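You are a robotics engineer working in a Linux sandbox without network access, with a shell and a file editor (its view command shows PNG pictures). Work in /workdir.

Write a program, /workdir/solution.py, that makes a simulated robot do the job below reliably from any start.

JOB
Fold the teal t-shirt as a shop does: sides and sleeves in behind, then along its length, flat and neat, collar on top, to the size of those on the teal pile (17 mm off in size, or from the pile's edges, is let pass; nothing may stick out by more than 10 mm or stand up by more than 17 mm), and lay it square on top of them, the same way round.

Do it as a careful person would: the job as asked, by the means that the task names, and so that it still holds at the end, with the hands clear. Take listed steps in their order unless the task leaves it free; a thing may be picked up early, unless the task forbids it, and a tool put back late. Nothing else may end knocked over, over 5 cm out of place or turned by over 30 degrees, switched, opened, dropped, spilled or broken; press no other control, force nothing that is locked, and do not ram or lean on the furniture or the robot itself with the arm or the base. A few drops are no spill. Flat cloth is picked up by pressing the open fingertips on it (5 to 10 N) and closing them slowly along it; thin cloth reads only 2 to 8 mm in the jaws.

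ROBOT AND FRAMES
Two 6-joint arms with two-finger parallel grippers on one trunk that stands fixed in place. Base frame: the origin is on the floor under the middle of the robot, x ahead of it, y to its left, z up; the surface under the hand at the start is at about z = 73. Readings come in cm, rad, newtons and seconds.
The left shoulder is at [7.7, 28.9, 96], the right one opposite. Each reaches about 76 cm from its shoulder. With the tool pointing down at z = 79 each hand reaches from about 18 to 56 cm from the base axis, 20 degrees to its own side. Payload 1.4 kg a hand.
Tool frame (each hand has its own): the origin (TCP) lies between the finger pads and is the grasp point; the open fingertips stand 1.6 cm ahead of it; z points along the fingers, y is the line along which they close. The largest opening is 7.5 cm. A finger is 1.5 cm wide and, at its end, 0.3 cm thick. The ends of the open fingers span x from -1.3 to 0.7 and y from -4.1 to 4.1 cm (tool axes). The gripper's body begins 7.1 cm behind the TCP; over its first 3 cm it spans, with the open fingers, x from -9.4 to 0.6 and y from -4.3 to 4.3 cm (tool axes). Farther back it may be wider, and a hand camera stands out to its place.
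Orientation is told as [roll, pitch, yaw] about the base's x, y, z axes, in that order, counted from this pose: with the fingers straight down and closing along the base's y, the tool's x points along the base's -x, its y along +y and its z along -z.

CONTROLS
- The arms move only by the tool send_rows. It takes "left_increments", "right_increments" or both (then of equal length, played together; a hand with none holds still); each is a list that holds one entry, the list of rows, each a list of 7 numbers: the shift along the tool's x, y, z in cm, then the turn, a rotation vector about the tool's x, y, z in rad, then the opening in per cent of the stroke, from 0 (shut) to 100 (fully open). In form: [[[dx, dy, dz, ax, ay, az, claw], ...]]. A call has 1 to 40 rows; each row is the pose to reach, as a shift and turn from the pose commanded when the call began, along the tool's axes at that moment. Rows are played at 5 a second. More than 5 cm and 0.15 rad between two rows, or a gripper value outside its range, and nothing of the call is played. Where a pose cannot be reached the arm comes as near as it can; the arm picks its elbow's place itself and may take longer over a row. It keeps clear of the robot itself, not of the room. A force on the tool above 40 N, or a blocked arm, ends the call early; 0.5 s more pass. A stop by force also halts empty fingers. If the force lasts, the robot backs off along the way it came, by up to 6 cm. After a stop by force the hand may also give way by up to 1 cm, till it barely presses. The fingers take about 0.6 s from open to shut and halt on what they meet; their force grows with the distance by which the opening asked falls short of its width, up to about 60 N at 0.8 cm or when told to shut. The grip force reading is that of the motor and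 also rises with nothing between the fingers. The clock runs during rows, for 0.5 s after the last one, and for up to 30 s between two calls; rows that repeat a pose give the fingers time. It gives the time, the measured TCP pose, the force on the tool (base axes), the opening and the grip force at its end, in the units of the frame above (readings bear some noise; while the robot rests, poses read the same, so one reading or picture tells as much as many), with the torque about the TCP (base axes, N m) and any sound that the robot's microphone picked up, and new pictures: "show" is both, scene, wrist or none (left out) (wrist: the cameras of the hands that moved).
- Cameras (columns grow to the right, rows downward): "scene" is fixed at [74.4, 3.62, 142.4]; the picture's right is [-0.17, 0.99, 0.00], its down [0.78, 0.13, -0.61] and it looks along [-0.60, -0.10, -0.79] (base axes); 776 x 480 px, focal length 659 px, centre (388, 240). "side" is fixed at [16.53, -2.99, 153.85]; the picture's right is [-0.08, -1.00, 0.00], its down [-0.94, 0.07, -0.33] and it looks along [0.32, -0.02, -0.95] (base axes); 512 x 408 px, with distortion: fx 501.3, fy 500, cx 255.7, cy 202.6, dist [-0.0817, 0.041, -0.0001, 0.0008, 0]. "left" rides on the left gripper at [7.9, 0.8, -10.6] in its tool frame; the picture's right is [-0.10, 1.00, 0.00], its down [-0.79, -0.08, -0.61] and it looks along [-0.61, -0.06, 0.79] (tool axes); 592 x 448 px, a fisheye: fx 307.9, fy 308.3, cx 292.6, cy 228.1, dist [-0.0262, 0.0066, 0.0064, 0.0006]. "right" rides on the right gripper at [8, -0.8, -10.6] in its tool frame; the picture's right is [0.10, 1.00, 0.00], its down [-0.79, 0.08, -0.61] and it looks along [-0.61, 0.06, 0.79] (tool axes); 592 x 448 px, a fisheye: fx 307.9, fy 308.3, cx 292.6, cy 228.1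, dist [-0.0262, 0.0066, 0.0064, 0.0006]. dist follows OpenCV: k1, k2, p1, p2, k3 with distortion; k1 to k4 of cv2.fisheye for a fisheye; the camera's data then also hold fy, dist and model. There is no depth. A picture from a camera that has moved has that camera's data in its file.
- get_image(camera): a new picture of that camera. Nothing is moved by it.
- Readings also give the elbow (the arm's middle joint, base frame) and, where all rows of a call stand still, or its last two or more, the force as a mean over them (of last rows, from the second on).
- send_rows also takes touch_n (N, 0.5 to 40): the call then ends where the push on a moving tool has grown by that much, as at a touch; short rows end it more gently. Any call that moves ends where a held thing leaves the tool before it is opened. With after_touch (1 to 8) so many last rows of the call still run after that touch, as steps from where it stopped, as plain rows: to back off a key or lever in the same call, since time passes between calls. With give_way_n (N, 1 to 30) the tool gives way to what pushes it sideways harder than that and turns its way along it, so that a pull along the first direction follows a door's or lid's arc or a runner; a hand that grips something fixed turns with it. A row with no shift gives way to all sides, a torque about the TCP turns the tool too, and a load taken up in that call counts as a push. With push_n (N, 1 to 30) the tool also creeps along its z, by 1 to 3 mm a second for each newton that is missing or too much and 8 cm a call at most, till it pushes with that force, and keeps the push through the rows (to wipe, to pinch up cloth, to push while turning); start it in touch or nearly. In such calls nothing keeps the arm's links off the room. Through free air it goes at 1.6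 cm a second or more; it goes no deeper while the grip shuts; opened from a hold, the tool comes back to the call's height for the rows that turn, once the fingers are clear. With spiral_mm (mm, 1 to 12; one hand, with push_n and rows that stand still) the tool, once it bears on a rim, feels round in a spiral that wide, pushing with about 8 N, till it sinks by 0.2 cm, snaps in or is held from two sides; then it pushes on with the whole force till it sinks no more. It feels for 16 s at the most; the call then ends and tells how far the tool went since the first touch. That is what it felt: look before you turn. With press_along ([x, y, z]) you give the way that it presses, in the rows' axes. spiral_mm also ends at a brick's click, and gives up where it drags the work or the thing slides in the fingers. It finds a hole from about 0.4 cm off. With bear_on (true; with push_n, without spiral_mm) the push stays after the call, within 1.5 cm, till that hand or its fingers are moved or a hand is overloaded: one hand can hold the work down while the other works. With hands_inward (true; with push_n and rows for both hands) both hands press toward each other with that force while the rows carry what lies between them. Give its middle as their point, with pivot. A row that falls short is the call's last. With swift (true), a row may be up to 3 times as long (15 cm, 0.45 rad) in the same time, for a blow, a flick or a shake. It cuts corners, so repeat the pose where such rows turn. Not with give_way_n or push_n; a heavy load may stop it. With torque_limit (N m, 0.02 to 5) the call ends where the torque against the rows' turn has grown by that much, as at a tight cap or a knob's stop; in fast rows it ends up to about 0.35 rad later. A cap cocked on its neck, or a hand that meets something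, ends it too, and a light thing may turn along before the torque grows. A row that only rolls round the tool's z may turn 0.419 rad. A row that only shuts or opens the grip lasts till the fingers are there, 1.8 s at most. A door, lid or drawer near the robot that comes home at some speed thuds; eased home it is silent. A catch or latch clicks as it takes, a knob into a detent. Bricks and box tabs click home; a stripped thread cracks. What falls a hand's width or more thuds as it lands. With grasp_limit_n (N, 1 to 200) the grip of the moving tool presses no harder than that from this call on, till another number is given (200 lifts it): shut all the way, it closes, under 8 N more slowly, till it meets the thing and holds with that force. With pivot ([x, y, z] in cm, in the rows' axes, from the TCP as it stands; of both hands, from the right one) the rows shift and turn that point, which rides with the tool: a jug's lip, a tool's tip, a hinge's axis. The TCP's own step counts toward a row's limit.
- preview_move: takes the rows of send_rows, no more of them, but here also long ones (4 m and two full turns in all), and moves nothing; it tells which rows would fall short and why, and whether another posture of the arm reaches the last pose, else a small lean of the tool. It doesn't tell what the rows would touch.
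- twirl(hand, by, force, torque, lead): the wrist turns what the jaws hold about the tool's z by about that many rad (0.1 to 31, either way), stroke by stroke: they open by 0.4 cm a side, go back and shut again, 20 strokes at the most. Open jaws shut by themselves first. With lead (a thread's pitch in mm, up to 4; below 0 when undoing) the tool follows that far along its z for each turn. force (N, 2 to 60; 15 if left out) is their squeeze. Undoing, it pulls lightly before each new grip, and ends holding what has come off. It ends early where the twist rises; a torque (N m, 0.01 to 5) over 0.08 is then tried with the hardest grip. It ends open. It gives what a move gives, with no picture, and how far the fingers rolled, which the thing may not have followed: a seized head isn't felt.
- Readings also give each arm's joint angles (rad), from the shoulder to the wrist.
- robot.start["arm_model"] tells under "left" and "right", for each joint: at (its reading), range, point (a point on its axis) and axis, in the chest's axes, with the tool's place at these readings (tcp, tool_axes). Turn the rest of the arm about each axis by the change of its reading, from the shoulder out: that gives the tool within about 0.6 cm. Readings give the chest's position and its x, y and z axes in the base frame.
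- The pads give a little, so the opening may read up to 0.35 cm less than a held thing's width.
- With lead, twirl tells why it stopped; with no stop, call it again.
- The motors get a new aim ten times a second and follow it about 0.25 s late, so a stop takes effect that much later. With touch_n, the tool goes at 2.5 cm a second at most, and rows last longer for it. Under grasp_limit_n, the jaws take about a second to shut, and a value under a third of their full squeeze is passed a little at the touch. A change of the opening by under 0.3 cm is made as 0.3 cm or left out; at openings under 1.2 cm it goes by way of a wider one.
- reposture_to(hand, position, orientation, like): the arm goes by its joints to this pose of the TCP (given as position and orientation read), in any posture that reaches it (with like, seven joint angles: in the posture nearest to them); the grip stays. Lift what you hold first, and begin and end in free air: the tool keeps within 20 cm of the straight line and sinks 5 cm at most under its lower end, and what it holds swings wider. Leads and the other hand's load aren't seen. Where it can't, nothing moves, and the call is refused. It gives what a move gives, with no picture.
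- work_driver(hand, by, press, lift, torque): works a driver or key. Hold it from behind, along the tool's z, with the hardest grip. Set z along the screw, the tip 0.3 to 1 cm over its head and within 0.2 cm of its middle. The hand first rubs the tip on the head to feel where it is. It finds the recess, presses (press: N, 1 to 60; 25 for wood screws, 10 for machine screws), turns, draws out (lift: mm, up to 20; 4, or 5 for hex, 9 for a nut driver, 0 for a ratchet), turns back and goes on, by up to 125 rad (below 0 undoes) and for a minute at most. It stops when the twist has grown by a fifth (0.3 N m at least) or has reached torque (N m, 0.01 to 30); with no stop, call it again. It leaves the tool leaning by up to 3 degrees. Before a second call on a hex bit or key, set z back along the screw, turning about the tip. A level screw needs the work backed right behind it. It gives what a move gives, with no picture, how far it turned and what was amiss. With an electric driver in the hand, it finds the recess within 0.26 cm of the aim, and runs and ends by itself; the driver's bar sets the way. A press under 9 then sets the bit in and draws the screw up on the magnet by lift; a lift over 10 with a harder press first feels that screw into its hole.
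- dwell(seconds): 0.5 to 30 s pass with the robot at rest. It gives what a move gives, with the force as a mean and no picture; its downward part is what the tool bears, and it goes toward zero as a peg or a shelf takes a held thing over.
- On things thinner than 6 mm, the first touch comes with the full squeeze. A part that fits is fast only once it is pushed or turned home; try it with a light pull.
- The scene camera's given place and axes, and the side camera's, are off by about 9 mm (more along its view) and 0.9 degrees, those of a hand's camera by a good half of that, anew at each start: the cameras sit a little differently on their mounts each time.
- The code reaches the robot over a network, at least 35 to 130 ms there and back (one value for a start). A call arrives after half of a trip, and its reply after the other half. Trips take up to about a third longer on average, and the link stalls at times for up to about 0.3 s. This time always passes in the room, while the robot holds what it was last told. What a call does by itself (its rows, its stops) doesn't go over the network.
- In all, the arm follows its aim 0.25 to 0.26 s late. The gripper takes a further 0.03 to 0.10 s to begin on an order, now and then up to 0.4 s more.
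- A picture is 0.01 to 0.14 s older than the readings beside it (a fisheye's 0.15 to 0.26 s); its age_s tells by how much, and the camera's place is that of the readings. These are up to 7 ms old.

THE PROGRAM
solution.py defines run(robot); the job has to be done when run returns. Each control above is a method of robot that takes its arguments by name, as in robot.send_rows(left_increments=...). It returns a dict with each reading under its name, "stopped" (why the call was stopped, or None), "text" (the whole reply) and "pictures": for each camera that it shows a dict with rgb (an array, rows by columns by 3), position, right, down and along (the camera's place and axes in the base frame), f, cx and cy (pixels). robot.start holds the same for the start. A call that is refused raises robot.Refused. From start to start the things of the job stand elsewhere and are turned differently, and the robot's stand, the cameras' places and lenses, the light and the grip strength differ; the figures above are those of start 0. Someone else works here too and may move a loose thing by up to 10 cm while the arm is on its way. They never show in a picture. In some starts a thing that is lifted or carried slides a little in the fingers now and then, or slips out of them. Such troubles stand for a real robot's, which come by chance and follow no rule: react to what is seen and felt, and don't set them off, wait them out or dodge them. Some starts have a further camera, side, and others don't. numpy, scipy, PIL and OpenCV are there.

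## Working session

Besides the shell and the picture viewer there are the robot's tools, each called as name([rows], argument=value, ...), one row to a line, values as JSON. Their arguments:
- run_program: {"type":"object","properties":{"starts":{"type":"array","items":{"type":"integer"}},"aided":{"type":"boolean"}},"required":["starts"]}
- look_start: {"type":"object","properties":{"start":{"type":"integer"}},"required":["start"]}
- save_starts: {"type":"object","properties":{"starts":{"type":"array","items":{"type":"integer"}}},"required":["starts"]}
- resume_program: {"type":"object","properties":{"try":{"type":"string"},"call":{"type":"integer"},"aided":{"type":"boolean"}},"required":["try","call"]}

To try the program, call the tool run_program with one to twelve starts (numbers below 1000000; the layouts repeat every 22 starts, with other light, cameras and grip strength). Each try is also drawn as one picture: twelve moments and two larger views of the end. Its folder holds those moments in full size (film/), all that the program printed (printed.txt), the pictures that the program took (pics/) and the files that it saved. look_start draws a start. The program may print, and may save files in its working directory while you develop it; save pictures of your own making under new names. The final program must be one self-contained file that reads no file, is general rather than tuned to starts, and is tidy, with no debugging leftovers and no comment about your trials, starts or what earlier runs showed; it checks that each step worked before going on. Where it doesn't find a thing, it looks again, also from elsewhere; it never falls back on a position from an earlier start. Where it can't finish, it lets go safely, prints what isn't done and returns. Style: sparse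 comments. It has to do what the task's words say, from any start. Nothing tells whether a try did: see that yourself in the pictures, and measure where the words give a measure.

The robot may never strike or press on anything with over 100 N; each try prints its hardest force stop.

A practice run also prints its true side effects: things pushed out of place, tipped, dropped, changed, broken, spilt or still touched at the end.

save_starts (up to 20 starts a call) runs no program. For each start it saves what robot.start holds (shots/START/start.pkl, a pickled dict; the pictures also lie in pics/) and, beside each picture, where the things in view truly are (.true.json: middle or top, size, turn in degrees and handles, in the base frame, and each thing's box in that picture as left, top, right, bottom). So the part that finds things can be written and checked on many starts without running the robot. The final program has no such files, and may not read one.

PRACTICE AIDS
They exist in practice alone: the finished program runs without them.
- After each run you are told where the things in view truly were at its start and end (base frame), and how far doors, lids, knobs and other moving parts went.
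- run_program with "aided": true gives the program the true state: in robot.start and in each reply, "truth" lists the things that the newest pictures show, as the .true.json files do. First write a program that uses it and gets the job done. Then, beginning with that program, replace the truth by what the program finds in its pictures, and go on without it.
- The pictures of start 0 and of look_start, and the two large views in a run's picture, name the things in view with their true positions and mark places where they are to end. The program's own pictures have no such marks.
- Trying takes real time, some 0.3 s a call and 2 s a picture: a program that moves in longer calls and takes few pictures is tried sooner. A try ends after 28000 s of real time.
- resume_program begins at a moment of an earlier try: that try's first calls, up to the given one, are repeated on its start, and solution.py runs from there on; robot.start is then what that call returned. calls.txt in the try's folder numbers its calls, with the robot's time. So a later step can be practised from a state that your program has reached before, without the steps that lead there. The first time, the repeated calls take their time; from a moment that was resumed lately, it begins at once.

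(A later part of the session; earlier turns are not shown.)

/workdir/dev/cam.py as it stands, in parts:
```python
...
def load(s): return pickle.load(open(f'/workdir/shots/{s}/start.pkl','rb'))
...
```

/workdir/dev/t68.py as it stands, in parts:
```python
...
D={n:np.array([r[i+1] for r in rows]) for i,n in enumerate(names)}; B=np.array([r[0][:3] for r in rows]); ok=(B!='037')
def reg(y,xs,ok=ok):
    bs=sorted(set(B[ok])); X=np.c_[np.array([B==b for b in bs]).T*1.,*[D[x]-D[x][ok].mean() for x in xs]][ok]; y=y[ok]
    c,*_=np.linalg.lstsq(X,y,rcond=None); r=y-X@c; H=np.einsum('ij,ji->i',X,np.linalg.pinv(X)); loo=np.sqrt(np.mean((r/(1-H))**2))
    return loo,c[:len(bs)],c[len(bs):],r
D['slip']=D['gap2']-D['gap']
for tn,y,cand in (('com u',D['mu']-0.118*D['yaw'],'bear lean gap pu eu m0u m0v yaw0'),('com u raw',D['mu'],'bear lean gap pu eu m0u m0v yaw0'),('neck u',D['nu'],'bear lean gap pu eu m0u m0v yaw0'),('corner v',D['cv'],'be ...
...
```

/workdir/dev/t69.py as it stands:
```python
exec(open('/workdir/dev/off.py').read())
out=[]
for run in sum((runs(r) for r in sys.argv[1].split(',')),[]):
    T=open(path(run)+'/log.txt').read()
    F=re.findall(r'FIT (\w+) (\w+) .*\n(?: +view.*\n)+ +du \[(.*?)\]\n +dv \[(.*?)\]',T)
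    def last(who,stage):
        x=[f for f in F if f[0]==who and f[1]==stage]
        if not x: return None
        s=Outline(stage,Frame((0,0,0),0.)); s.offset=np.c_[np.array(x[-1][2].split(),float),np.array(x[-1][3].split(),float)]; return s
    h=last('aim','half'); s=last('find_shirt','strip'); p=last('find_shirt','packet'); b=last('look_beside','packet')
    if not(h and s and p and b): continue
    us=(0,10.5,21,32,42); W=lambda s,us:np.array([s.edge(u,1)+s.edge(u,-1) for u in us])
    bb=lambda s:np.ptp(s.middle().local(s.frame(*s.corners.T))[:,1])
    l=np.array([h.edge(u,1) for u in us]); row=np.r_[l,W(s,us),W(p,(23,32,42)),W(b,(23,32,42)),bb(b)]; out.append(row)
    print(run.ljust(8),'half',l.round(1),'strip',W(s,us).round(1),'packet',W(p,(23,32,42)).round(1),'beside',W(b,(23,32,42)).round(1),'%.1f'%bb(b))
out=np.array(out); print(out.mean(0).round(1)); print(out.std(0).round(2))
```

```bash
cd /workdir; python3 dev/t67.py 051; python3 dev/t63.py 051 | tail -2; python3 dev/t69.py 051 | sed 's/half.*strip/strip/'; for d in runs/051_*; do echo $d; grep -E "^(PLACED|TUG|SETBACK)" $d/log.txt | cut -c1-220; grep REL $d/log.txt | awk '{printf "%s ", $NF}'; echo -n "| "; grep "^PAT" $d/log.txt | awk '{printf "%s ", $NF}'; echo; done; python3 dev/t37.py 051 -3 >/dev/null
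```

```text
run      bear  lean  gap  gap2 | plan u,v | tip u,v | pile err u v yaw | corner | com | neck | yaw yaw0 com0 L0
051_360   -5.6  -2.9 0.68 0.66  -9.2   7.0  -9.0   6.7   0.1   0.1  -0.5  -9.9   8.1  -1.0  -0.8  10.6  -1.7  -1.1 -26.9   9.2 -24.9  21.3
051_364    0.6  26.4 0.66 0.64  -8.9   6.8  -8.7   6.6  -0.2  -0.2  -0.9 -10.6   8.3  -1.8  -1.0   9.1  -2.6  -2.9 -32.5   5.0 -25.4  20.1
051_374   28.1  13.6 0.62 0.61  -9.9   7.1  -9.8   6.5   0.1  -0.3  -0.7 -11.7   7.6  -1.6  -0.3   9.8  -0.8   1.9 -30.7   9.5 -25.4  21.2
051_377   -3.5  -8.2 0.75 0.72  -9.5   6.9  -9.3   6.6   0.3  -0.0   0.2 -10.9   8.5  -0.9   0.0  10.7  -0.7   1.2 -33.4   9.2 -24.8  21.8
051_380    1.9  16.2 0.62 0.60  -9.4   6.1  -9.0   5.8  -0.6   0.4  -1.0 -10.4   8.1  -1.2  -0.2  10.5  -0.7  -0.8 -25.9   5.7 -27.0  22.1
051_381   -4.7  18.4 0.71 0.63  -9.5   6.9  -9.1   6.5   0.1   0.0  -0.3 -10.8   8.6  -1.2  -0.5  10.7  -1.5  -0.2 -30.7   4.3 -25.8  21.5
051_384   39.5  34.1 0.67 0.64 -10.1   7.7  -9.5   7.1  -0.0  -0.5   0.3 -10.4   8.8  -1.2  -0.5   9.9  -1.3  -0.7 -34.5   9.5 -25.3  20.2
051_385    4.3  32.8 0.82 0.82  -8.7   7.5  -8.2   6.9  -0.4  -0.6  -0.7 -11.3   8.6  -1.9  -1.3  10.4  -2.8  -5.5 -31.6   3.8 -26.4  22.1
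051_387   -9.7  10.7 0.72 0.68  -8.6   7.7  -8.5   7.4  -0.2  -0.5  -0.9 -10.6   9.2  -0.7   0.1  10.5   0.1   1.6 -31.4   8.8 -25.5  21.1
051_389    5.3  21.5 0.81 0.79  -8.6   6.7  -8.3   6.4  -0.2   0.5  -1.2  -9.5   9.0  -1.0  -0.3  10.9  -1.5  -2.6 -38.8   6.1 -27.7  20.9
051_392   55.6  25.9 0.83 0.79  -9.9   7.1  -8.8   6.1   0.7  -1.0  -0.0 -10.5   8.5  -0.5  -0.5  10.7  -0.9  -1.0 -30.0   9.5 -24.6  21.3
051_394    1.8  -2.6 0.65 0.62  -9.6   7.0  -9.7   6.6   0.2  -0.2  -0.7 -11.6   7.9  -1.7  -0.8  10.5  -1.0   0.8 -26.6   7.9 -25.7  21.5
[-0.19  0.18 -4.19  0.42 -4.11  0.33 -3.31 -0.22 -3.27 -0.35] [0.89 0.29 0.61 0.52 0.59 0.63 0.69 0.62 0.68 0.66]
change slide -0.09869185329323586 0.19583156717176298 tow -0.5504437165828686 0.25632738407939426
051_360  strip [15.5 15.9 16.4 16.7 17.1] packet [18.3 18.9 18.1] beside [18.4 19.  18.6] 19.0
051_364  strip [16.2 15.8 16.4 16.7 17.8] packet [18.  19.3 18.2] beside [18.5 19.6 18.9] 19.9
051_374  strip [16.3 16.5 16.7 17.1 17.6] packet [17.7 19.2 18.4] beside [18.1 19.2 18.3] 19.2
051_377  strip [15.3 16.4 17.1 17.3 17.5] packet [18.6 19.4 18.4] beside [18.3 19.1 18.2] 19.1
051_380  strip [13.9 15.4 16.2 16.2 16.5] packet [17.5 18.4 17.7] beside [16.7 17.8 17.6] 18.0
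051_381  strip [15.7 15.8 16.2 16.8 17.6] packet [18.4 20.6 18.6] beside [18.5 20.1 18.6] 20.1
051_384  strip [13.  15.3 16.6 17.6 18.8] packet [18.3 20.1 18.4] beside [18.8 19.5 18.8] 19.5
051_385  strip [18.1 18.1 17.8 17.9 18.1] packet [19.  20.3 19. ] beside [18.9 19.7 19.9] 20.1
051_387  strip [14.2 15.8 17.  17.7 18. ] packet [18.9 20.5 19.9] beside [19.4 20.1 20.7] 20.7
051_389  strip [16.1 17.4 17.1 17.4 17.7] packet [18.4 21.2 18.8] beside [17.8 19.9 19. ] 19.9
051_392  strip [15.2 15.4 16.1 16.9 17.2] packet [17.7 18.9 19.6] beside [17.6 19.  19.5] 19.6
051_394  strip [16.8 17.  16.7 16.8 17.4] packet [18.4 19.4 17.8] beside [18.5 19.7 18.3] 19.7
[ 7.   7.9  8.3  8.5  8.8 15.5 16.2 16.7 17.1 17.6 18.3 19.7 18.6 18.3 19.4 18.9 19.6]
[0.92 0.45 0.24 0.31 0.35 1.31 0.84 0.47 0.48 0.54 0.45 0.81 0.64 0.65 0.61 0.79 0.66]
runs/051_start360
PLACED tow [ 0.49 -0.79] -2.9 edges [-0.3   1.41  0.65 -0.54]
TUG 1 [[-8.5, 5.9], [-9.4, 6.1], [-10.2, 6.3]]
PLACED tug [-0.08 -0.67] -0.7 edges [ 0.33  0.98  0.26 -0.37]
PLACED pat [ 0.01 -0.39] -0.4 edges [ 0.28  0.72  0.42 -0.09]
PLACED extra [ 0.14 -0.72] -0.6 edges [ 0.19  1.18  0.55 -0.36]
PLACED extra [ 0.08 -0.35] -0.5 edges [0.33 0.84 0.41 0.13]
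3.4 3.4 3.2 3.0 2.9 | 3.4 3.4 3.2 3.2 3.2 3.2 3.1 3.1 3.1 3.0 3.0 3.1 2.9 2.9 
runs/051_start364
PLACED tow [-0.37 -1.33] -6.9 edges [ 0.52  2.66  0.19 -0.56]
TUG 1 [[-9.0, 6.0], [-9.9, 6.3], [-10.9, 6.6]]
PLACED tug [-1.45 -0.39] -4.2 edges [ 1.78  1.62 -1.11  0.44]
PLACED pat [-1.33 -0.3 ] -4.0 edges [ 1.75  1.56 -0.89  0.57]
PLACED extra [-1.34 -0.68] -4.2 edges [ 1.75  2.14 -0.92  0.24]
PLACED extra [-1.42 -0.12] -3.5 edges [ 1.83  1.45 -0.94  0.78]
3.2 3.4 3.2 3.1 3.1 | 3.3 3.3 3.3 3.2 3.2 3.2 3.1 3.1 3.1 3.1 3.0 3.1 3.1 3.1 
runs/051_start374
PLACED tow [-0.15 -0.21] -1.6 edges [ 0.58  0.6  -0.07 -0.01]
PLACED pat [-0.17 -0.2 ] -1.1 edges [ 0.62  0.59  0.01 -0.02]
PLACED extra [-0.09 -0.22] -1.0 edges [0.6  0.65 0.13 0.1 ]
PLACED extra [-0.01 -0.16] -1.3 edges [0.39 0.69 0.27 0.27]
3.3 3.2 3.1 3.0 | 3.4 3.3 3.2 3.2 3.2 3.1 3.1 3.0 3.0 3.1 3.1 3.0 3.0 3.0 
runs/051_start377
PLACED tow [ 0.75 -0.33] -1.5 edges [-0.34  0.61  1.23 -0.04]
PLACED pat [ 0.83 -0.21] -1.2 edges [-0.47  0.49  1.4   0.08]
PLACED extra [ 0.72 -0.45] -1.4 edges [-0.51  0.75  0.87 -0.13]
PLACED extra [ 0.75 -0.2 ] -1.2 edges [-0.59  0.6   1.06  0.24]
3.8 3.6 3.6 3.5 | 3.8 3.8 3.6 3.6 3.6 3.6 3.5 3.5 3.5 3.6 3.6 3.6 3.5 3.5 
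runs/051_start380
PLACED tow [ 0.12 -0.79] -5.3 edges [ 0.57  1.93  0.91 -0.85]
TUG 1 [[-8.8, 5.9], [-9.6, 5.3], [-10.5, 4.6]]
PLACED tug [-0.17 -0.66] -1.0 edges [ 1.26  1.29  0.2  -0.31]
PLACED pat [-0.2  -0.49] -0.2 edges [ 1.2   1.    0.35 -0.01]
PLACED extra [-0.18 -0.43] 0.0 edges [1.18 0.95 0.5  0.1 ]
PLACED extra [-0.14 -0.42] 0.3 edges [1.03 0.92 0.46 0.23]
3.6 3.6 3.3 3.1 3.1 | 3.4 3.3 3.4 3.3 3.3 3.3 3.3 3.3 3.3 3.1 3.1 3.1 3.1 3.1 
runs/051_start381
PLACED tow [ 0.4  -0.76] -4.8 edges [0.14 1.88 1.06 0.34]
TUG 1 [[-8.9, 6.3], [-9.8, 6.6], [-10.6, 6.8]]
PLACED tug [-0.75  0.04] -2.4 edges [ 1.1   0.7  -0.38  1.09]
PLACED pat [-0.71  0.15] -2.1 edges [ 1.17  0.57 -0.12  1.23]
PLACED extra [-0.62 -0.07] -2.6 edges [ 1.18  0.93 -0.06  1.06]
PLACED extra [-0.54  0.22] -2.2 edges [1.09 0.59 0.04 1.37]
3.3 3.3 3.1 3.0 2.9 | 3.2 3.2 3.2 3.1 3.1 3.0 3.0 3.0 3.0 3.0 2.9 2.9 2.9 2.9 
runs/051_start384
PLACED tow [-0.38 -0.52] -2.1 edges [ 0.68  1.1  -0.04  0.01]
PLACED pat [-0.32 -0.43] -1.7 edges [ 0.72  1.05 -0.05  0.04]
PLACED extra [-0.3  -0.41] -1.5 edges [0.68 1.16 0.01 0.21]
PLACED extra [-0.22 -0.33] -1.4 edges [0.65 1.13 0.15 0.4 ]
3.7 3.3 3.2 3.1 | 3.7 3.6 3.3 3.3 3.2 3.2 3.2 3.2 3.2 3.2 3.2 3.2 3.1 3.1 
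runs/051_start385
PLACED tow [-0.29 -1.59] -8.1 edges [ 1.34  3.3   0.78 -0.13]
TUG 1 [[-8.8, 6.5], [-10.0, 6.4], [-11.2, 6.3]]
PLACED tug [-1.47 -1.14] -1.5 edges [ 2.34  2.31 -0.58 -0.32]
PLACED pat [-1.52 -1.04] -1.0 edges [ 2.36  2.06 -0.63 -0.21]
PLACED extra [-1.5  -0.97] -0.6 edges [ 2.42  1.89 -0.55 -0.05]
PLACED extra [-1.39 -0.73] -0.3 edges [ 2.34  1.58 -0.4   0.24]
SETBACK Impasse('the shirt lies on the pile, but an edge is 24 mm off')
3.2 3.1 3.0 2.8 2.8 | 3.1 3.1 3.0 3.0 2.9 2.9 2.9 2.9 2.9 2.8 2.9 2.9 2.8 2.8 
runs/051_start387
PLACED tow [ 0.05 -0.05] -0.4 edges [0.3  1.18 0.47 1.06]
PLACED pat [0.55 0.3 ] 0.1 edges [-0.    0.88  1.16  1.54]
PLACED extra [ 0.51 -0.1 ] -0.4 edges [0.07 1.45 1.18 1.14]
PLACED extra [0.63 0.34] 0.1 edges [-0.02  1.    1.4   1.82]
3.5 3.4 3.1 3.2 | 3.5 3.5 3.4 3.4 3.2 3.2 3.1 3.1 3.0 3.1 3.1 3.1 3.1 3.2 
runs/051_start389
PLACED tow [ 0.18 -0.51] -3.1 edges [0.35 1.85 0.98 1.22]
TUG 1 [[-8.3, 6.5], [-9.2, 6.2], [-10.1, 5.9]]
PLACED tug [ 0.18 -0.23] 0.2 edges [0.26 1.34 0.56 1.55]
PLACED pat [ 0.19 -0.04] 0.6 edges [0.27 1.09 0.54 1.69]
PLACED extra [ 0.28 -0.15] 0.1 edges [0.2  1.3  0.72 1.83]
PLACED extra [ 0.1  -0.08] 0.1 edges [0.36 1.24 0.51 1.84]
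4.3 3.8 3.3 3.3 3.0 | 3.8 3.6 3.3 3.3 3.3 3.3 3.3 3.3 3.3 3.3 3.3 3.2 3.0 3.0 
runs/051_start392
PLACED tow [ 0.7  -0.93] -2.7 edges [-0.33  1.51  1.01 -0.8 ]
TUG 1 [[-7.9, 6.1], [-8.9, 6.2], [-9.8, 6.4]]
PLACED tug [ 0.19 -0.52] 3.1 edges [0.39 0.77 0.88 0.19]
PLACED pat [-0.13 -0.58] 3.1 edges [0.79 0.84 0.32 0.16]
PLACED extra [ 0.25 -0.48] 3.3 edges [0.2  0.8  0.98 0.36]
PLACED extra [-0.06 -0.56] 3.6 edges [1.04 0.87 0.68 0.29]
3.2 3.1 3.1 2.8 2.8 | 3.1 3.1 3.1 3.1 3.1 3.0 3.0 2.8 2.8 2.8 2.8 2.8 2.8 2.8 
runs/051_start394
PLACED tow [-0.04 -0.77] -2.7 edges [ 0.53  1.48  0.19 -0.22]
TUG 1 [[-9.6, 6.1], [-9.9, 6.9], [-10.3, 7.8]]
PLACED tug [-0.39 -0.23] -6.9 edges [0.83 1.56 0.15 0.69]
PLACED pat [-0.49 -0.06] -6.5 edges [1.13 1.29 0.13 0.69]
PLACED extra [-0.42 -0.37] -6.6 edges [1.18 1.77 0.26 0.43]
PLACED extra [-0.42 -0.01] -6.6 edges [1.15 1.41 0.22 0.83]
3.1 3.1 2.9 2.7 2.6 | 3.0 3.0 3.0 2.9 2.9 2.9 2.9 2.9 2.9 2.7 2.7 2.7 2.8 2.6 
```

View /workdir/dev/m.png

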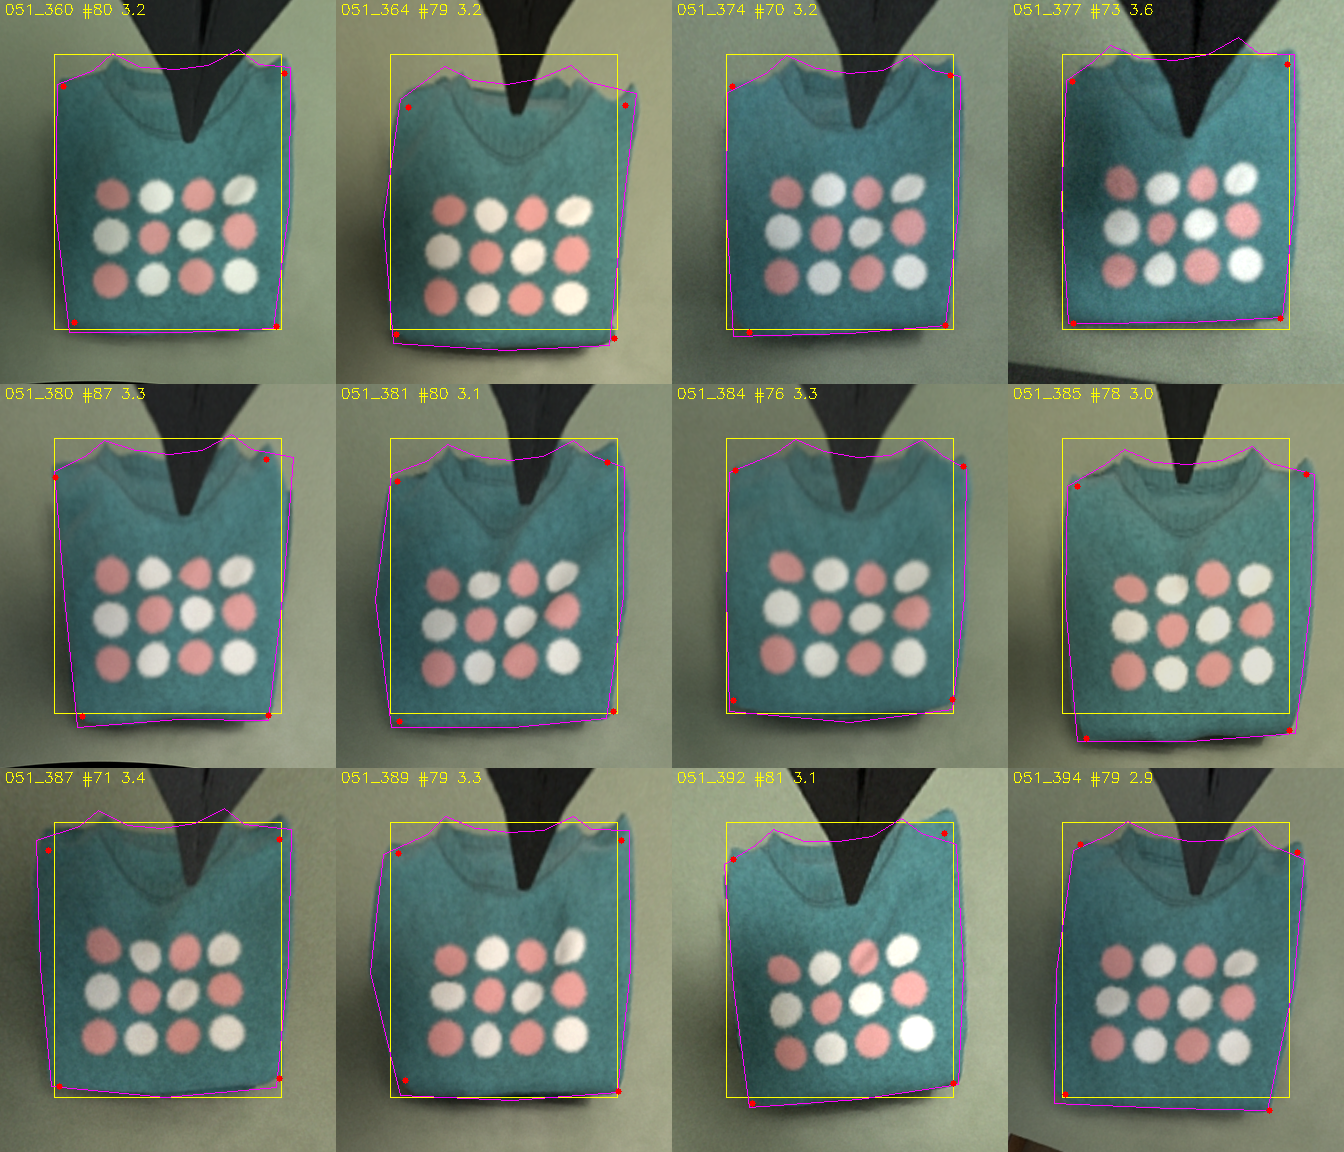

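```bash
cd /workdir; python3 - <<'EOF'
import pickle
d=pickle.load(open('runs/051_start389/c079.pkl','rb')); print(d['r']['truth'])
EOF
grep -h "^PAT" runs/051_start385/log.txt runs/051_start364/log.txt | head -12;  python3 dev/t67.py 038,039,041,049,050,051 >/dev/null; cat > dev/t71.py <<'EOF'
src=open('/workdir/dev/t68.py').read(); exec(src[:src.index("D['slip']")])
D['sin']=np.sin(np.radians(D['bear'])); tw=np.where(B=='049',10-D['m0u']-0.9,0); D['far']=np.maximum(8-D['m0u'],0)
new=np.isin(B,['049','050','051'])
for okk in (ok,new):
  for tn,y in (('yaw',D['yaw']-0.6*tw),('neck v',D['nv']-0.2*tw),('com v',D['mv']-0.06*tw),('com u',D['mu']-0.07*tw)):
    for k in range(0,3):
        best=sorted(((reg(y,xs,okk)[0],xs) for xs in itertools.combinations('sin lean gap pv pu far m0v yaw0'.split(),k)))[:2]
        for l,xs in best: print(tn,'%.2f'%l,xs,reg(y,xs,okk)[1],reg(y,xs,okk)[2])
  print()
EOF
python3 dev/t71.py
```

```text
[{'name': 'teal t-shirt', 'centre': [47.8, 42.0, 78.3], 'corners': [[56.4, 52.6, 78.4], [37.8, 49.0, 79.3], [39.7, 31.4, 77.3], [60.4, 34.4, 79.3]], 'top_z': 80.5, 'own_corners': [[55.8, 43.6, 78.5], [56.2, 39.0, 78.0], [50.3, 43.8, 78.4], [45.7, 44.3, 78.1]], 'lies_open': 0.3, 'neck': [59.4, 43.4, 77.3]}, {'name': 'folded teal t-shirt', 'centre': [49.0, 42.5, 76.1], 'size': [18.9, 22.9, 2.1], 'yaw': -81.0, 'tilt': 0, 'foot_top_z': [75.1, 77.2]}, {'name': 'folded teal t-shirt', 'centre': [50.4, 42.5, 74.0], 'size': [18.9, 22.9, 2.1], 'yaw': -84.0, 'tilt': 0, 'foot_top_z': [72.8, 75.2]}]
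PAT -9.3 -4.7 0 -9 2.0 3.1
PAT -9.3 4.7 0 -6 2.0 3.1
PAT -3 5.5 45 3 2.0 3.0
PAT -3 -5.5 -45 3 2.0 3.0
PAT 2 5.5 45 15 2.0 2.9
PAT 2 -5.5 -45 12 2.0 2.9
PAT 6 5 0 24 2.0 2.9
PAT 6 -5 0 24 2.0 2.9
PAT 2 0 0 15 2.0 2.9
PAT -4 0 0 3 2.0 2.8
PAT -9.3 -4.7 0 -9 6.0 2.9
PAT -9.3 4.7 0 -6 6.0 2.9
yaw 2.91 () [ 0.324 -1.196 -0.77   4.706  2.927 -0.763] []
yaw 2.74 ('lean',) [-0.073 -1.366 -0.675  5.014  2.941 -0.613] [-0.074]
yaw 2.80 ('yaw0',) [ 0.355 -1.492 -0.295  4.881  2.624 -0.846] [0.244]
yaw 2.64 ('lean', 'yaw0') [-0.016 -1.616 -0.26   5.147  2.672 -0.698] [-0.068  0.216]
yaw 2.68 ('sin', 'far') [ 0.15  -1.157 -0.593  4.92   2.726 -0.818] [-3.28  -0.862]
neck v 1.08 () [-0.21  -0.399 -0.449  1.525  0.534 -1.291] []
neck v 1.05 ('pu',) [-0.088 -0.106 -0.349  1.213  0.371 -1.332] [-0.526]
neck v 1.06 ('sin',) [-0.21  -0.391 -0.406  1.499  0.599 -1.381] [-0.821]
neck v 1.01 ('sin', 'pu') [-0.057 -0.021 -0.27   1.102  0.411 -1.454] [-1.026 -0.659]
neck v 1.04 ('lean', 'pu') [-0.172 -0.132 -0.324  1.27   0.368 -1.3  ] [-0.017 -0.547]
com v 0.52 () [-0.335 -0.018 -0.078  0.867  0.388 -0.491] []
com v 0.48 ('sin',) [-0.335 -0.011 -0.043  0.846  0.442 -0.566] [-0.676]
com v 0.49 ('lean',) [-0.408 -0.049 -0.061  0.923  0.391 -0.464] [-0.014]
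com v 0.47 ('sin', 'lean') [-0.379 -0.032 -0.042  0.885  0.429 -0.529] [-0.492 -0.008]
com v 0.48 ('sin', 'pu') [-0.294  0.088 -0.006  0.739  0.392 -0.585] [-0.731 -0.177]
com u 0.78 () [-1.067 -0.877 -0.881 -1.151 -1.215 -1.218] []
com u 0.62 ('sin',) [-1.067 -0.892 -0.957 -1.105 -1.332 -1.056] [1.472]
com u 0.68 ('gap',) [-1.056 -0.813 -0.897 -1.257 -1.147 -1.24 ] [3.857]
com u 0.50 ('sin', 'pu') [-1.232 -1.289 -1.104 -0.677 -1.13  -0.978] [1.693 0.709]
com u 0.58 ('sin', 'gap') [-1.061 -0.85  -0.95  -1.177 -1.267 -1.104] [1.157 2.285]

yaw 2.88 () [ 4.706  2.927 -0.763] []
yaw 2.51 ('yaw0',) [ 5.171  2.487 -0.788] [0.461]
yaw 2.86 ('far',) [ 4.852  2.642 -0.624] [-0.477]
yaw 2.50 ('pv', 'yaw0') [ 4.856  2.65  -0.637] [1.813 0.464]
yaw 2.56 ('far', 'yaw0') [ 5.231  2.34  -0.701] [-0.292  0.432]
neck v 1.10 () [ 1.525  0.534 -1.291] []
neck v 1.07 ('pu',) [ 1.339  0.546 -1.118] [-0.695]
neck v 1.07 ('yaw0',) [ 1.624  0.441 -1.297] [0.098]
neck v 1.04 ('sin', 'pu') [ 1.221  0.675 -1.128] [-1.224 -1.091]
neck v 1.05 ('pu', 'yaw0') [ 1.438  0.452 -1.123] [-0.697  0.098]
com v 0.53 () [ 0.867  0.388 -0.491] []
com v 0.52 ('m0v',) [ 0.879  0.373 -0.488] [-0.142]
com v 0.53 ('sin',) [ 0.863  0.425 -0.524] [-0.362]
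com v 0.52 ('sin', 'pu') [ 0.776  0.453 -0.465] [-0.591 -0.315]
com v 0.52 ('pu', 'm0v') [ 0.826  0.373 -0.435] [-0.211 -0.171]
com u 0.68 () [-1.151 -1.215 -1.218] []
com u 0.65 ('sin',) [-1.142 -1.3   -1.142] [0.853]
com u 0.66 ('gap',) [-1.219 -1.146 -1.22 ] [3.041]
com u 0.59 ('sin', 'pu') [-0.956 -1.361 -1.267] [1.343 0.676]
com u 0.63 ('sin', 'yaw0') [-1.077 -1.36  -1.147] [0.841 0.064]
```

```bash
cd /workdir; cat dev/t65.py; python3 dev/t65.py 041,049,050,051
```

```text
exec(open('/workdir/dev/off.py').read())
import ast
for run in sum((runs(r) for r in sys.argv[1].split(',')),[]):
    T=open(path(run)+'/log.txt').read(); L=T.split('\n'); last=None; tug=None; w=None
    for i,l in enumerate(L):
        if l.startswith('TUG'): tug=(int(l.split()[1]),np.array(ast.literal_eval(l.split(' ',2)[2]))); k=0
        if tug and l.startswith('#') and ' scoop ' in l: w=float(re.search(r' w (\S+)',L[i+1]).group(1))
        if l.startswith('SETBACK'): tug=None
        if l.startswith('REL'):
            g=lambda a,b: np.array(ast.literal_eval(re.search(a+r' (\[.*?\]) '+b,l).group(1)))
            now=dict(c=g('centre','corners')[:2],k=g('corners','neck')[:,:2],n=g('neck','hem')[:2],h=g('hem','top')[:,:2].mean(0))
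            if tug:
                s,keys=tug; pick=lambda K: K[np.argmax(K@[-1,s])]
                print(run.ljust(8),s,'w %.2f'%w,'hand',(keys[2]-keys[0]).round(1),'corner',(pick(now['k'])-pick(last['k'])).round(1),'com',(now['c']-last['c']).round(1),'neck',(now['n']-last['n']).round(1),'hem',(now['h']-last['h']).round(1)); tug=None
            last=now
041_128  1 w 0.59 hand [-3.2 -0.2] corner [-2.7 -1.3] com [-2.1  0.4] neck [-2.4  2.3] hem [-1.8  1.7]
041_290  1 w 0.65 hand [-1.7 -0.1] corner [-1.2 -1.1] com [-0.5 -0.1] neck [-0.6  0.7] hem [-0.3  0.5]
041_292  1 w 0.58 hand [-2. -1.] corner [-1.  -0.8] com [-0.6 -0.1] neck [-0.8  0.9] hem [-0.4  0.5]
041_292  1 w 0.42 hand [-1.5 -0.5] corner [-1.2 -1.1] com [-0.7 -0. ] neck [-0.8  0.8] hem [-0.3  0.3]
041_323  1 w 0.60 hand [-1.9 -1.3] corner [-2. -2.] com [-0.9 -0.4] neck [-0.8  1.1] hem [-0.7  0.6]
041_323  1 w 0.20 hand [1.2 2.2] corner [0.2 1.4] com [0.1 0.5] neck [ 0.1 -0.2] hem [0.  0.1]
049_128  -1 w 0.55 hand [-2.7  0.3] corner [-1.7  0.3] com [-1.2 -0.8] neck [-0.8 -1.9] hem [-1.2 -1.6]
049_292  -1 w 0.67 hand [-2.1 -0.8] corner [-1.4  0.2] com [-0.9 -0.6] neck [-1.2 -1.7] hem [-0.8 -1. ]
049_292  -1 w 0.38 hand [-1.4 -0.3] corner [-1.5 -0.3] com [-0.9 -0.6] neck [-1.  -1.5] hem [-0.8 -1. ]
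049_323  -1 w 0.60 hand [-2.2 -0.9] corner [-1.3 -0.4] com [-0.8 -0.7] neck [-0.8 -1.2] hem [-0.8 -1. ]
049_323  -1 w 0.42 hand [-1.9  0.1] corner [-1.8  0.6] com [-1.1 -0.4] neck [-1.1 -1.4] hem [-1.1 -1.2]
049_350  -1 w 0.55 hand [-2.4  0.2] corner [-1.8  0.6] com [-1.1 -0.4] neck [-1.  -1.6] hem [-1. -1.]
050_360  -1 w 0.39 hand [-1.8  0.3] corner [-0.8  0.8] com [-0.6 -0.1] neck [-0.8 -1.1] hem [-0.5 -0.7]
050_361  1 w 0.55 hand [-1.9 -0.9] corner [-1.4 -1.2] com [-1.  0.] neck [-0.8  1. ] hem [-0.7  0.8]
050_364  -1 w 0.43 hand [-1.6  0.2] corner [-1.1  0.8] com [-0.3 -0.1] neck [-0.2 -0.4] hem [-0.2 -0.3]
050_364  -1 w 0.68 hand [-1.6  1. ] corner [-1.2  0.8] com [-0.6  0. ] neck [-0.6 -0.8] hem [-0.4 -0.5]
051_360  1 w 0.63 hand [-1.7  0.4] corner [-1.  -0.4] com [-0.6  0.1] neck [-0.5  0.6] hem [-0.5  0.5]
051_364  1 w 0.69 hand [-1.9  0.6] corner [-1.1  0.3] com [-1.2  0.6] neck [-1.2  1. ] hem [-1.   0.8]
051_380  1 w 0.65 hand [-1.7 -1.3] corner [-1.3 -1.1] com [-0.4 -0.2] neck [-0.6  0.7] hem [-0.3  0.2]
051_381  1 w 0.61 hand [-1.7  0.5] corner [-1.3  0. ] com [-1.   0.5] neck [-1.2  1. ] hem [-0.9  0.8]
051_385  1 w 0.65 hand [-2.4 -0.2] corner [-2.4 -1.3] com [-1.5  0.2] neck [-1.4  1.5] hem [-1.4  1. ]
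051_389  1 w 0.44 hand [-1.8 -0.6] corner [-0.9 -1.2] com [-0.3  0. ] neck [-0.5  0.8] hem [-0.1  0.3]
051_392  1 w 0.54 hand [-1.9  0.3] corner [-0.8 -1.4] com [-1.   0.2] neck [-1.1  1.4] hem [-1.2  1.1]
051_394  1 w 0.59 hand [-0.7  1.7] corner [0.3 1.3] com [-0.3  0.6] neck [-0.4  0.1] hem [-0.2  0.1]
```

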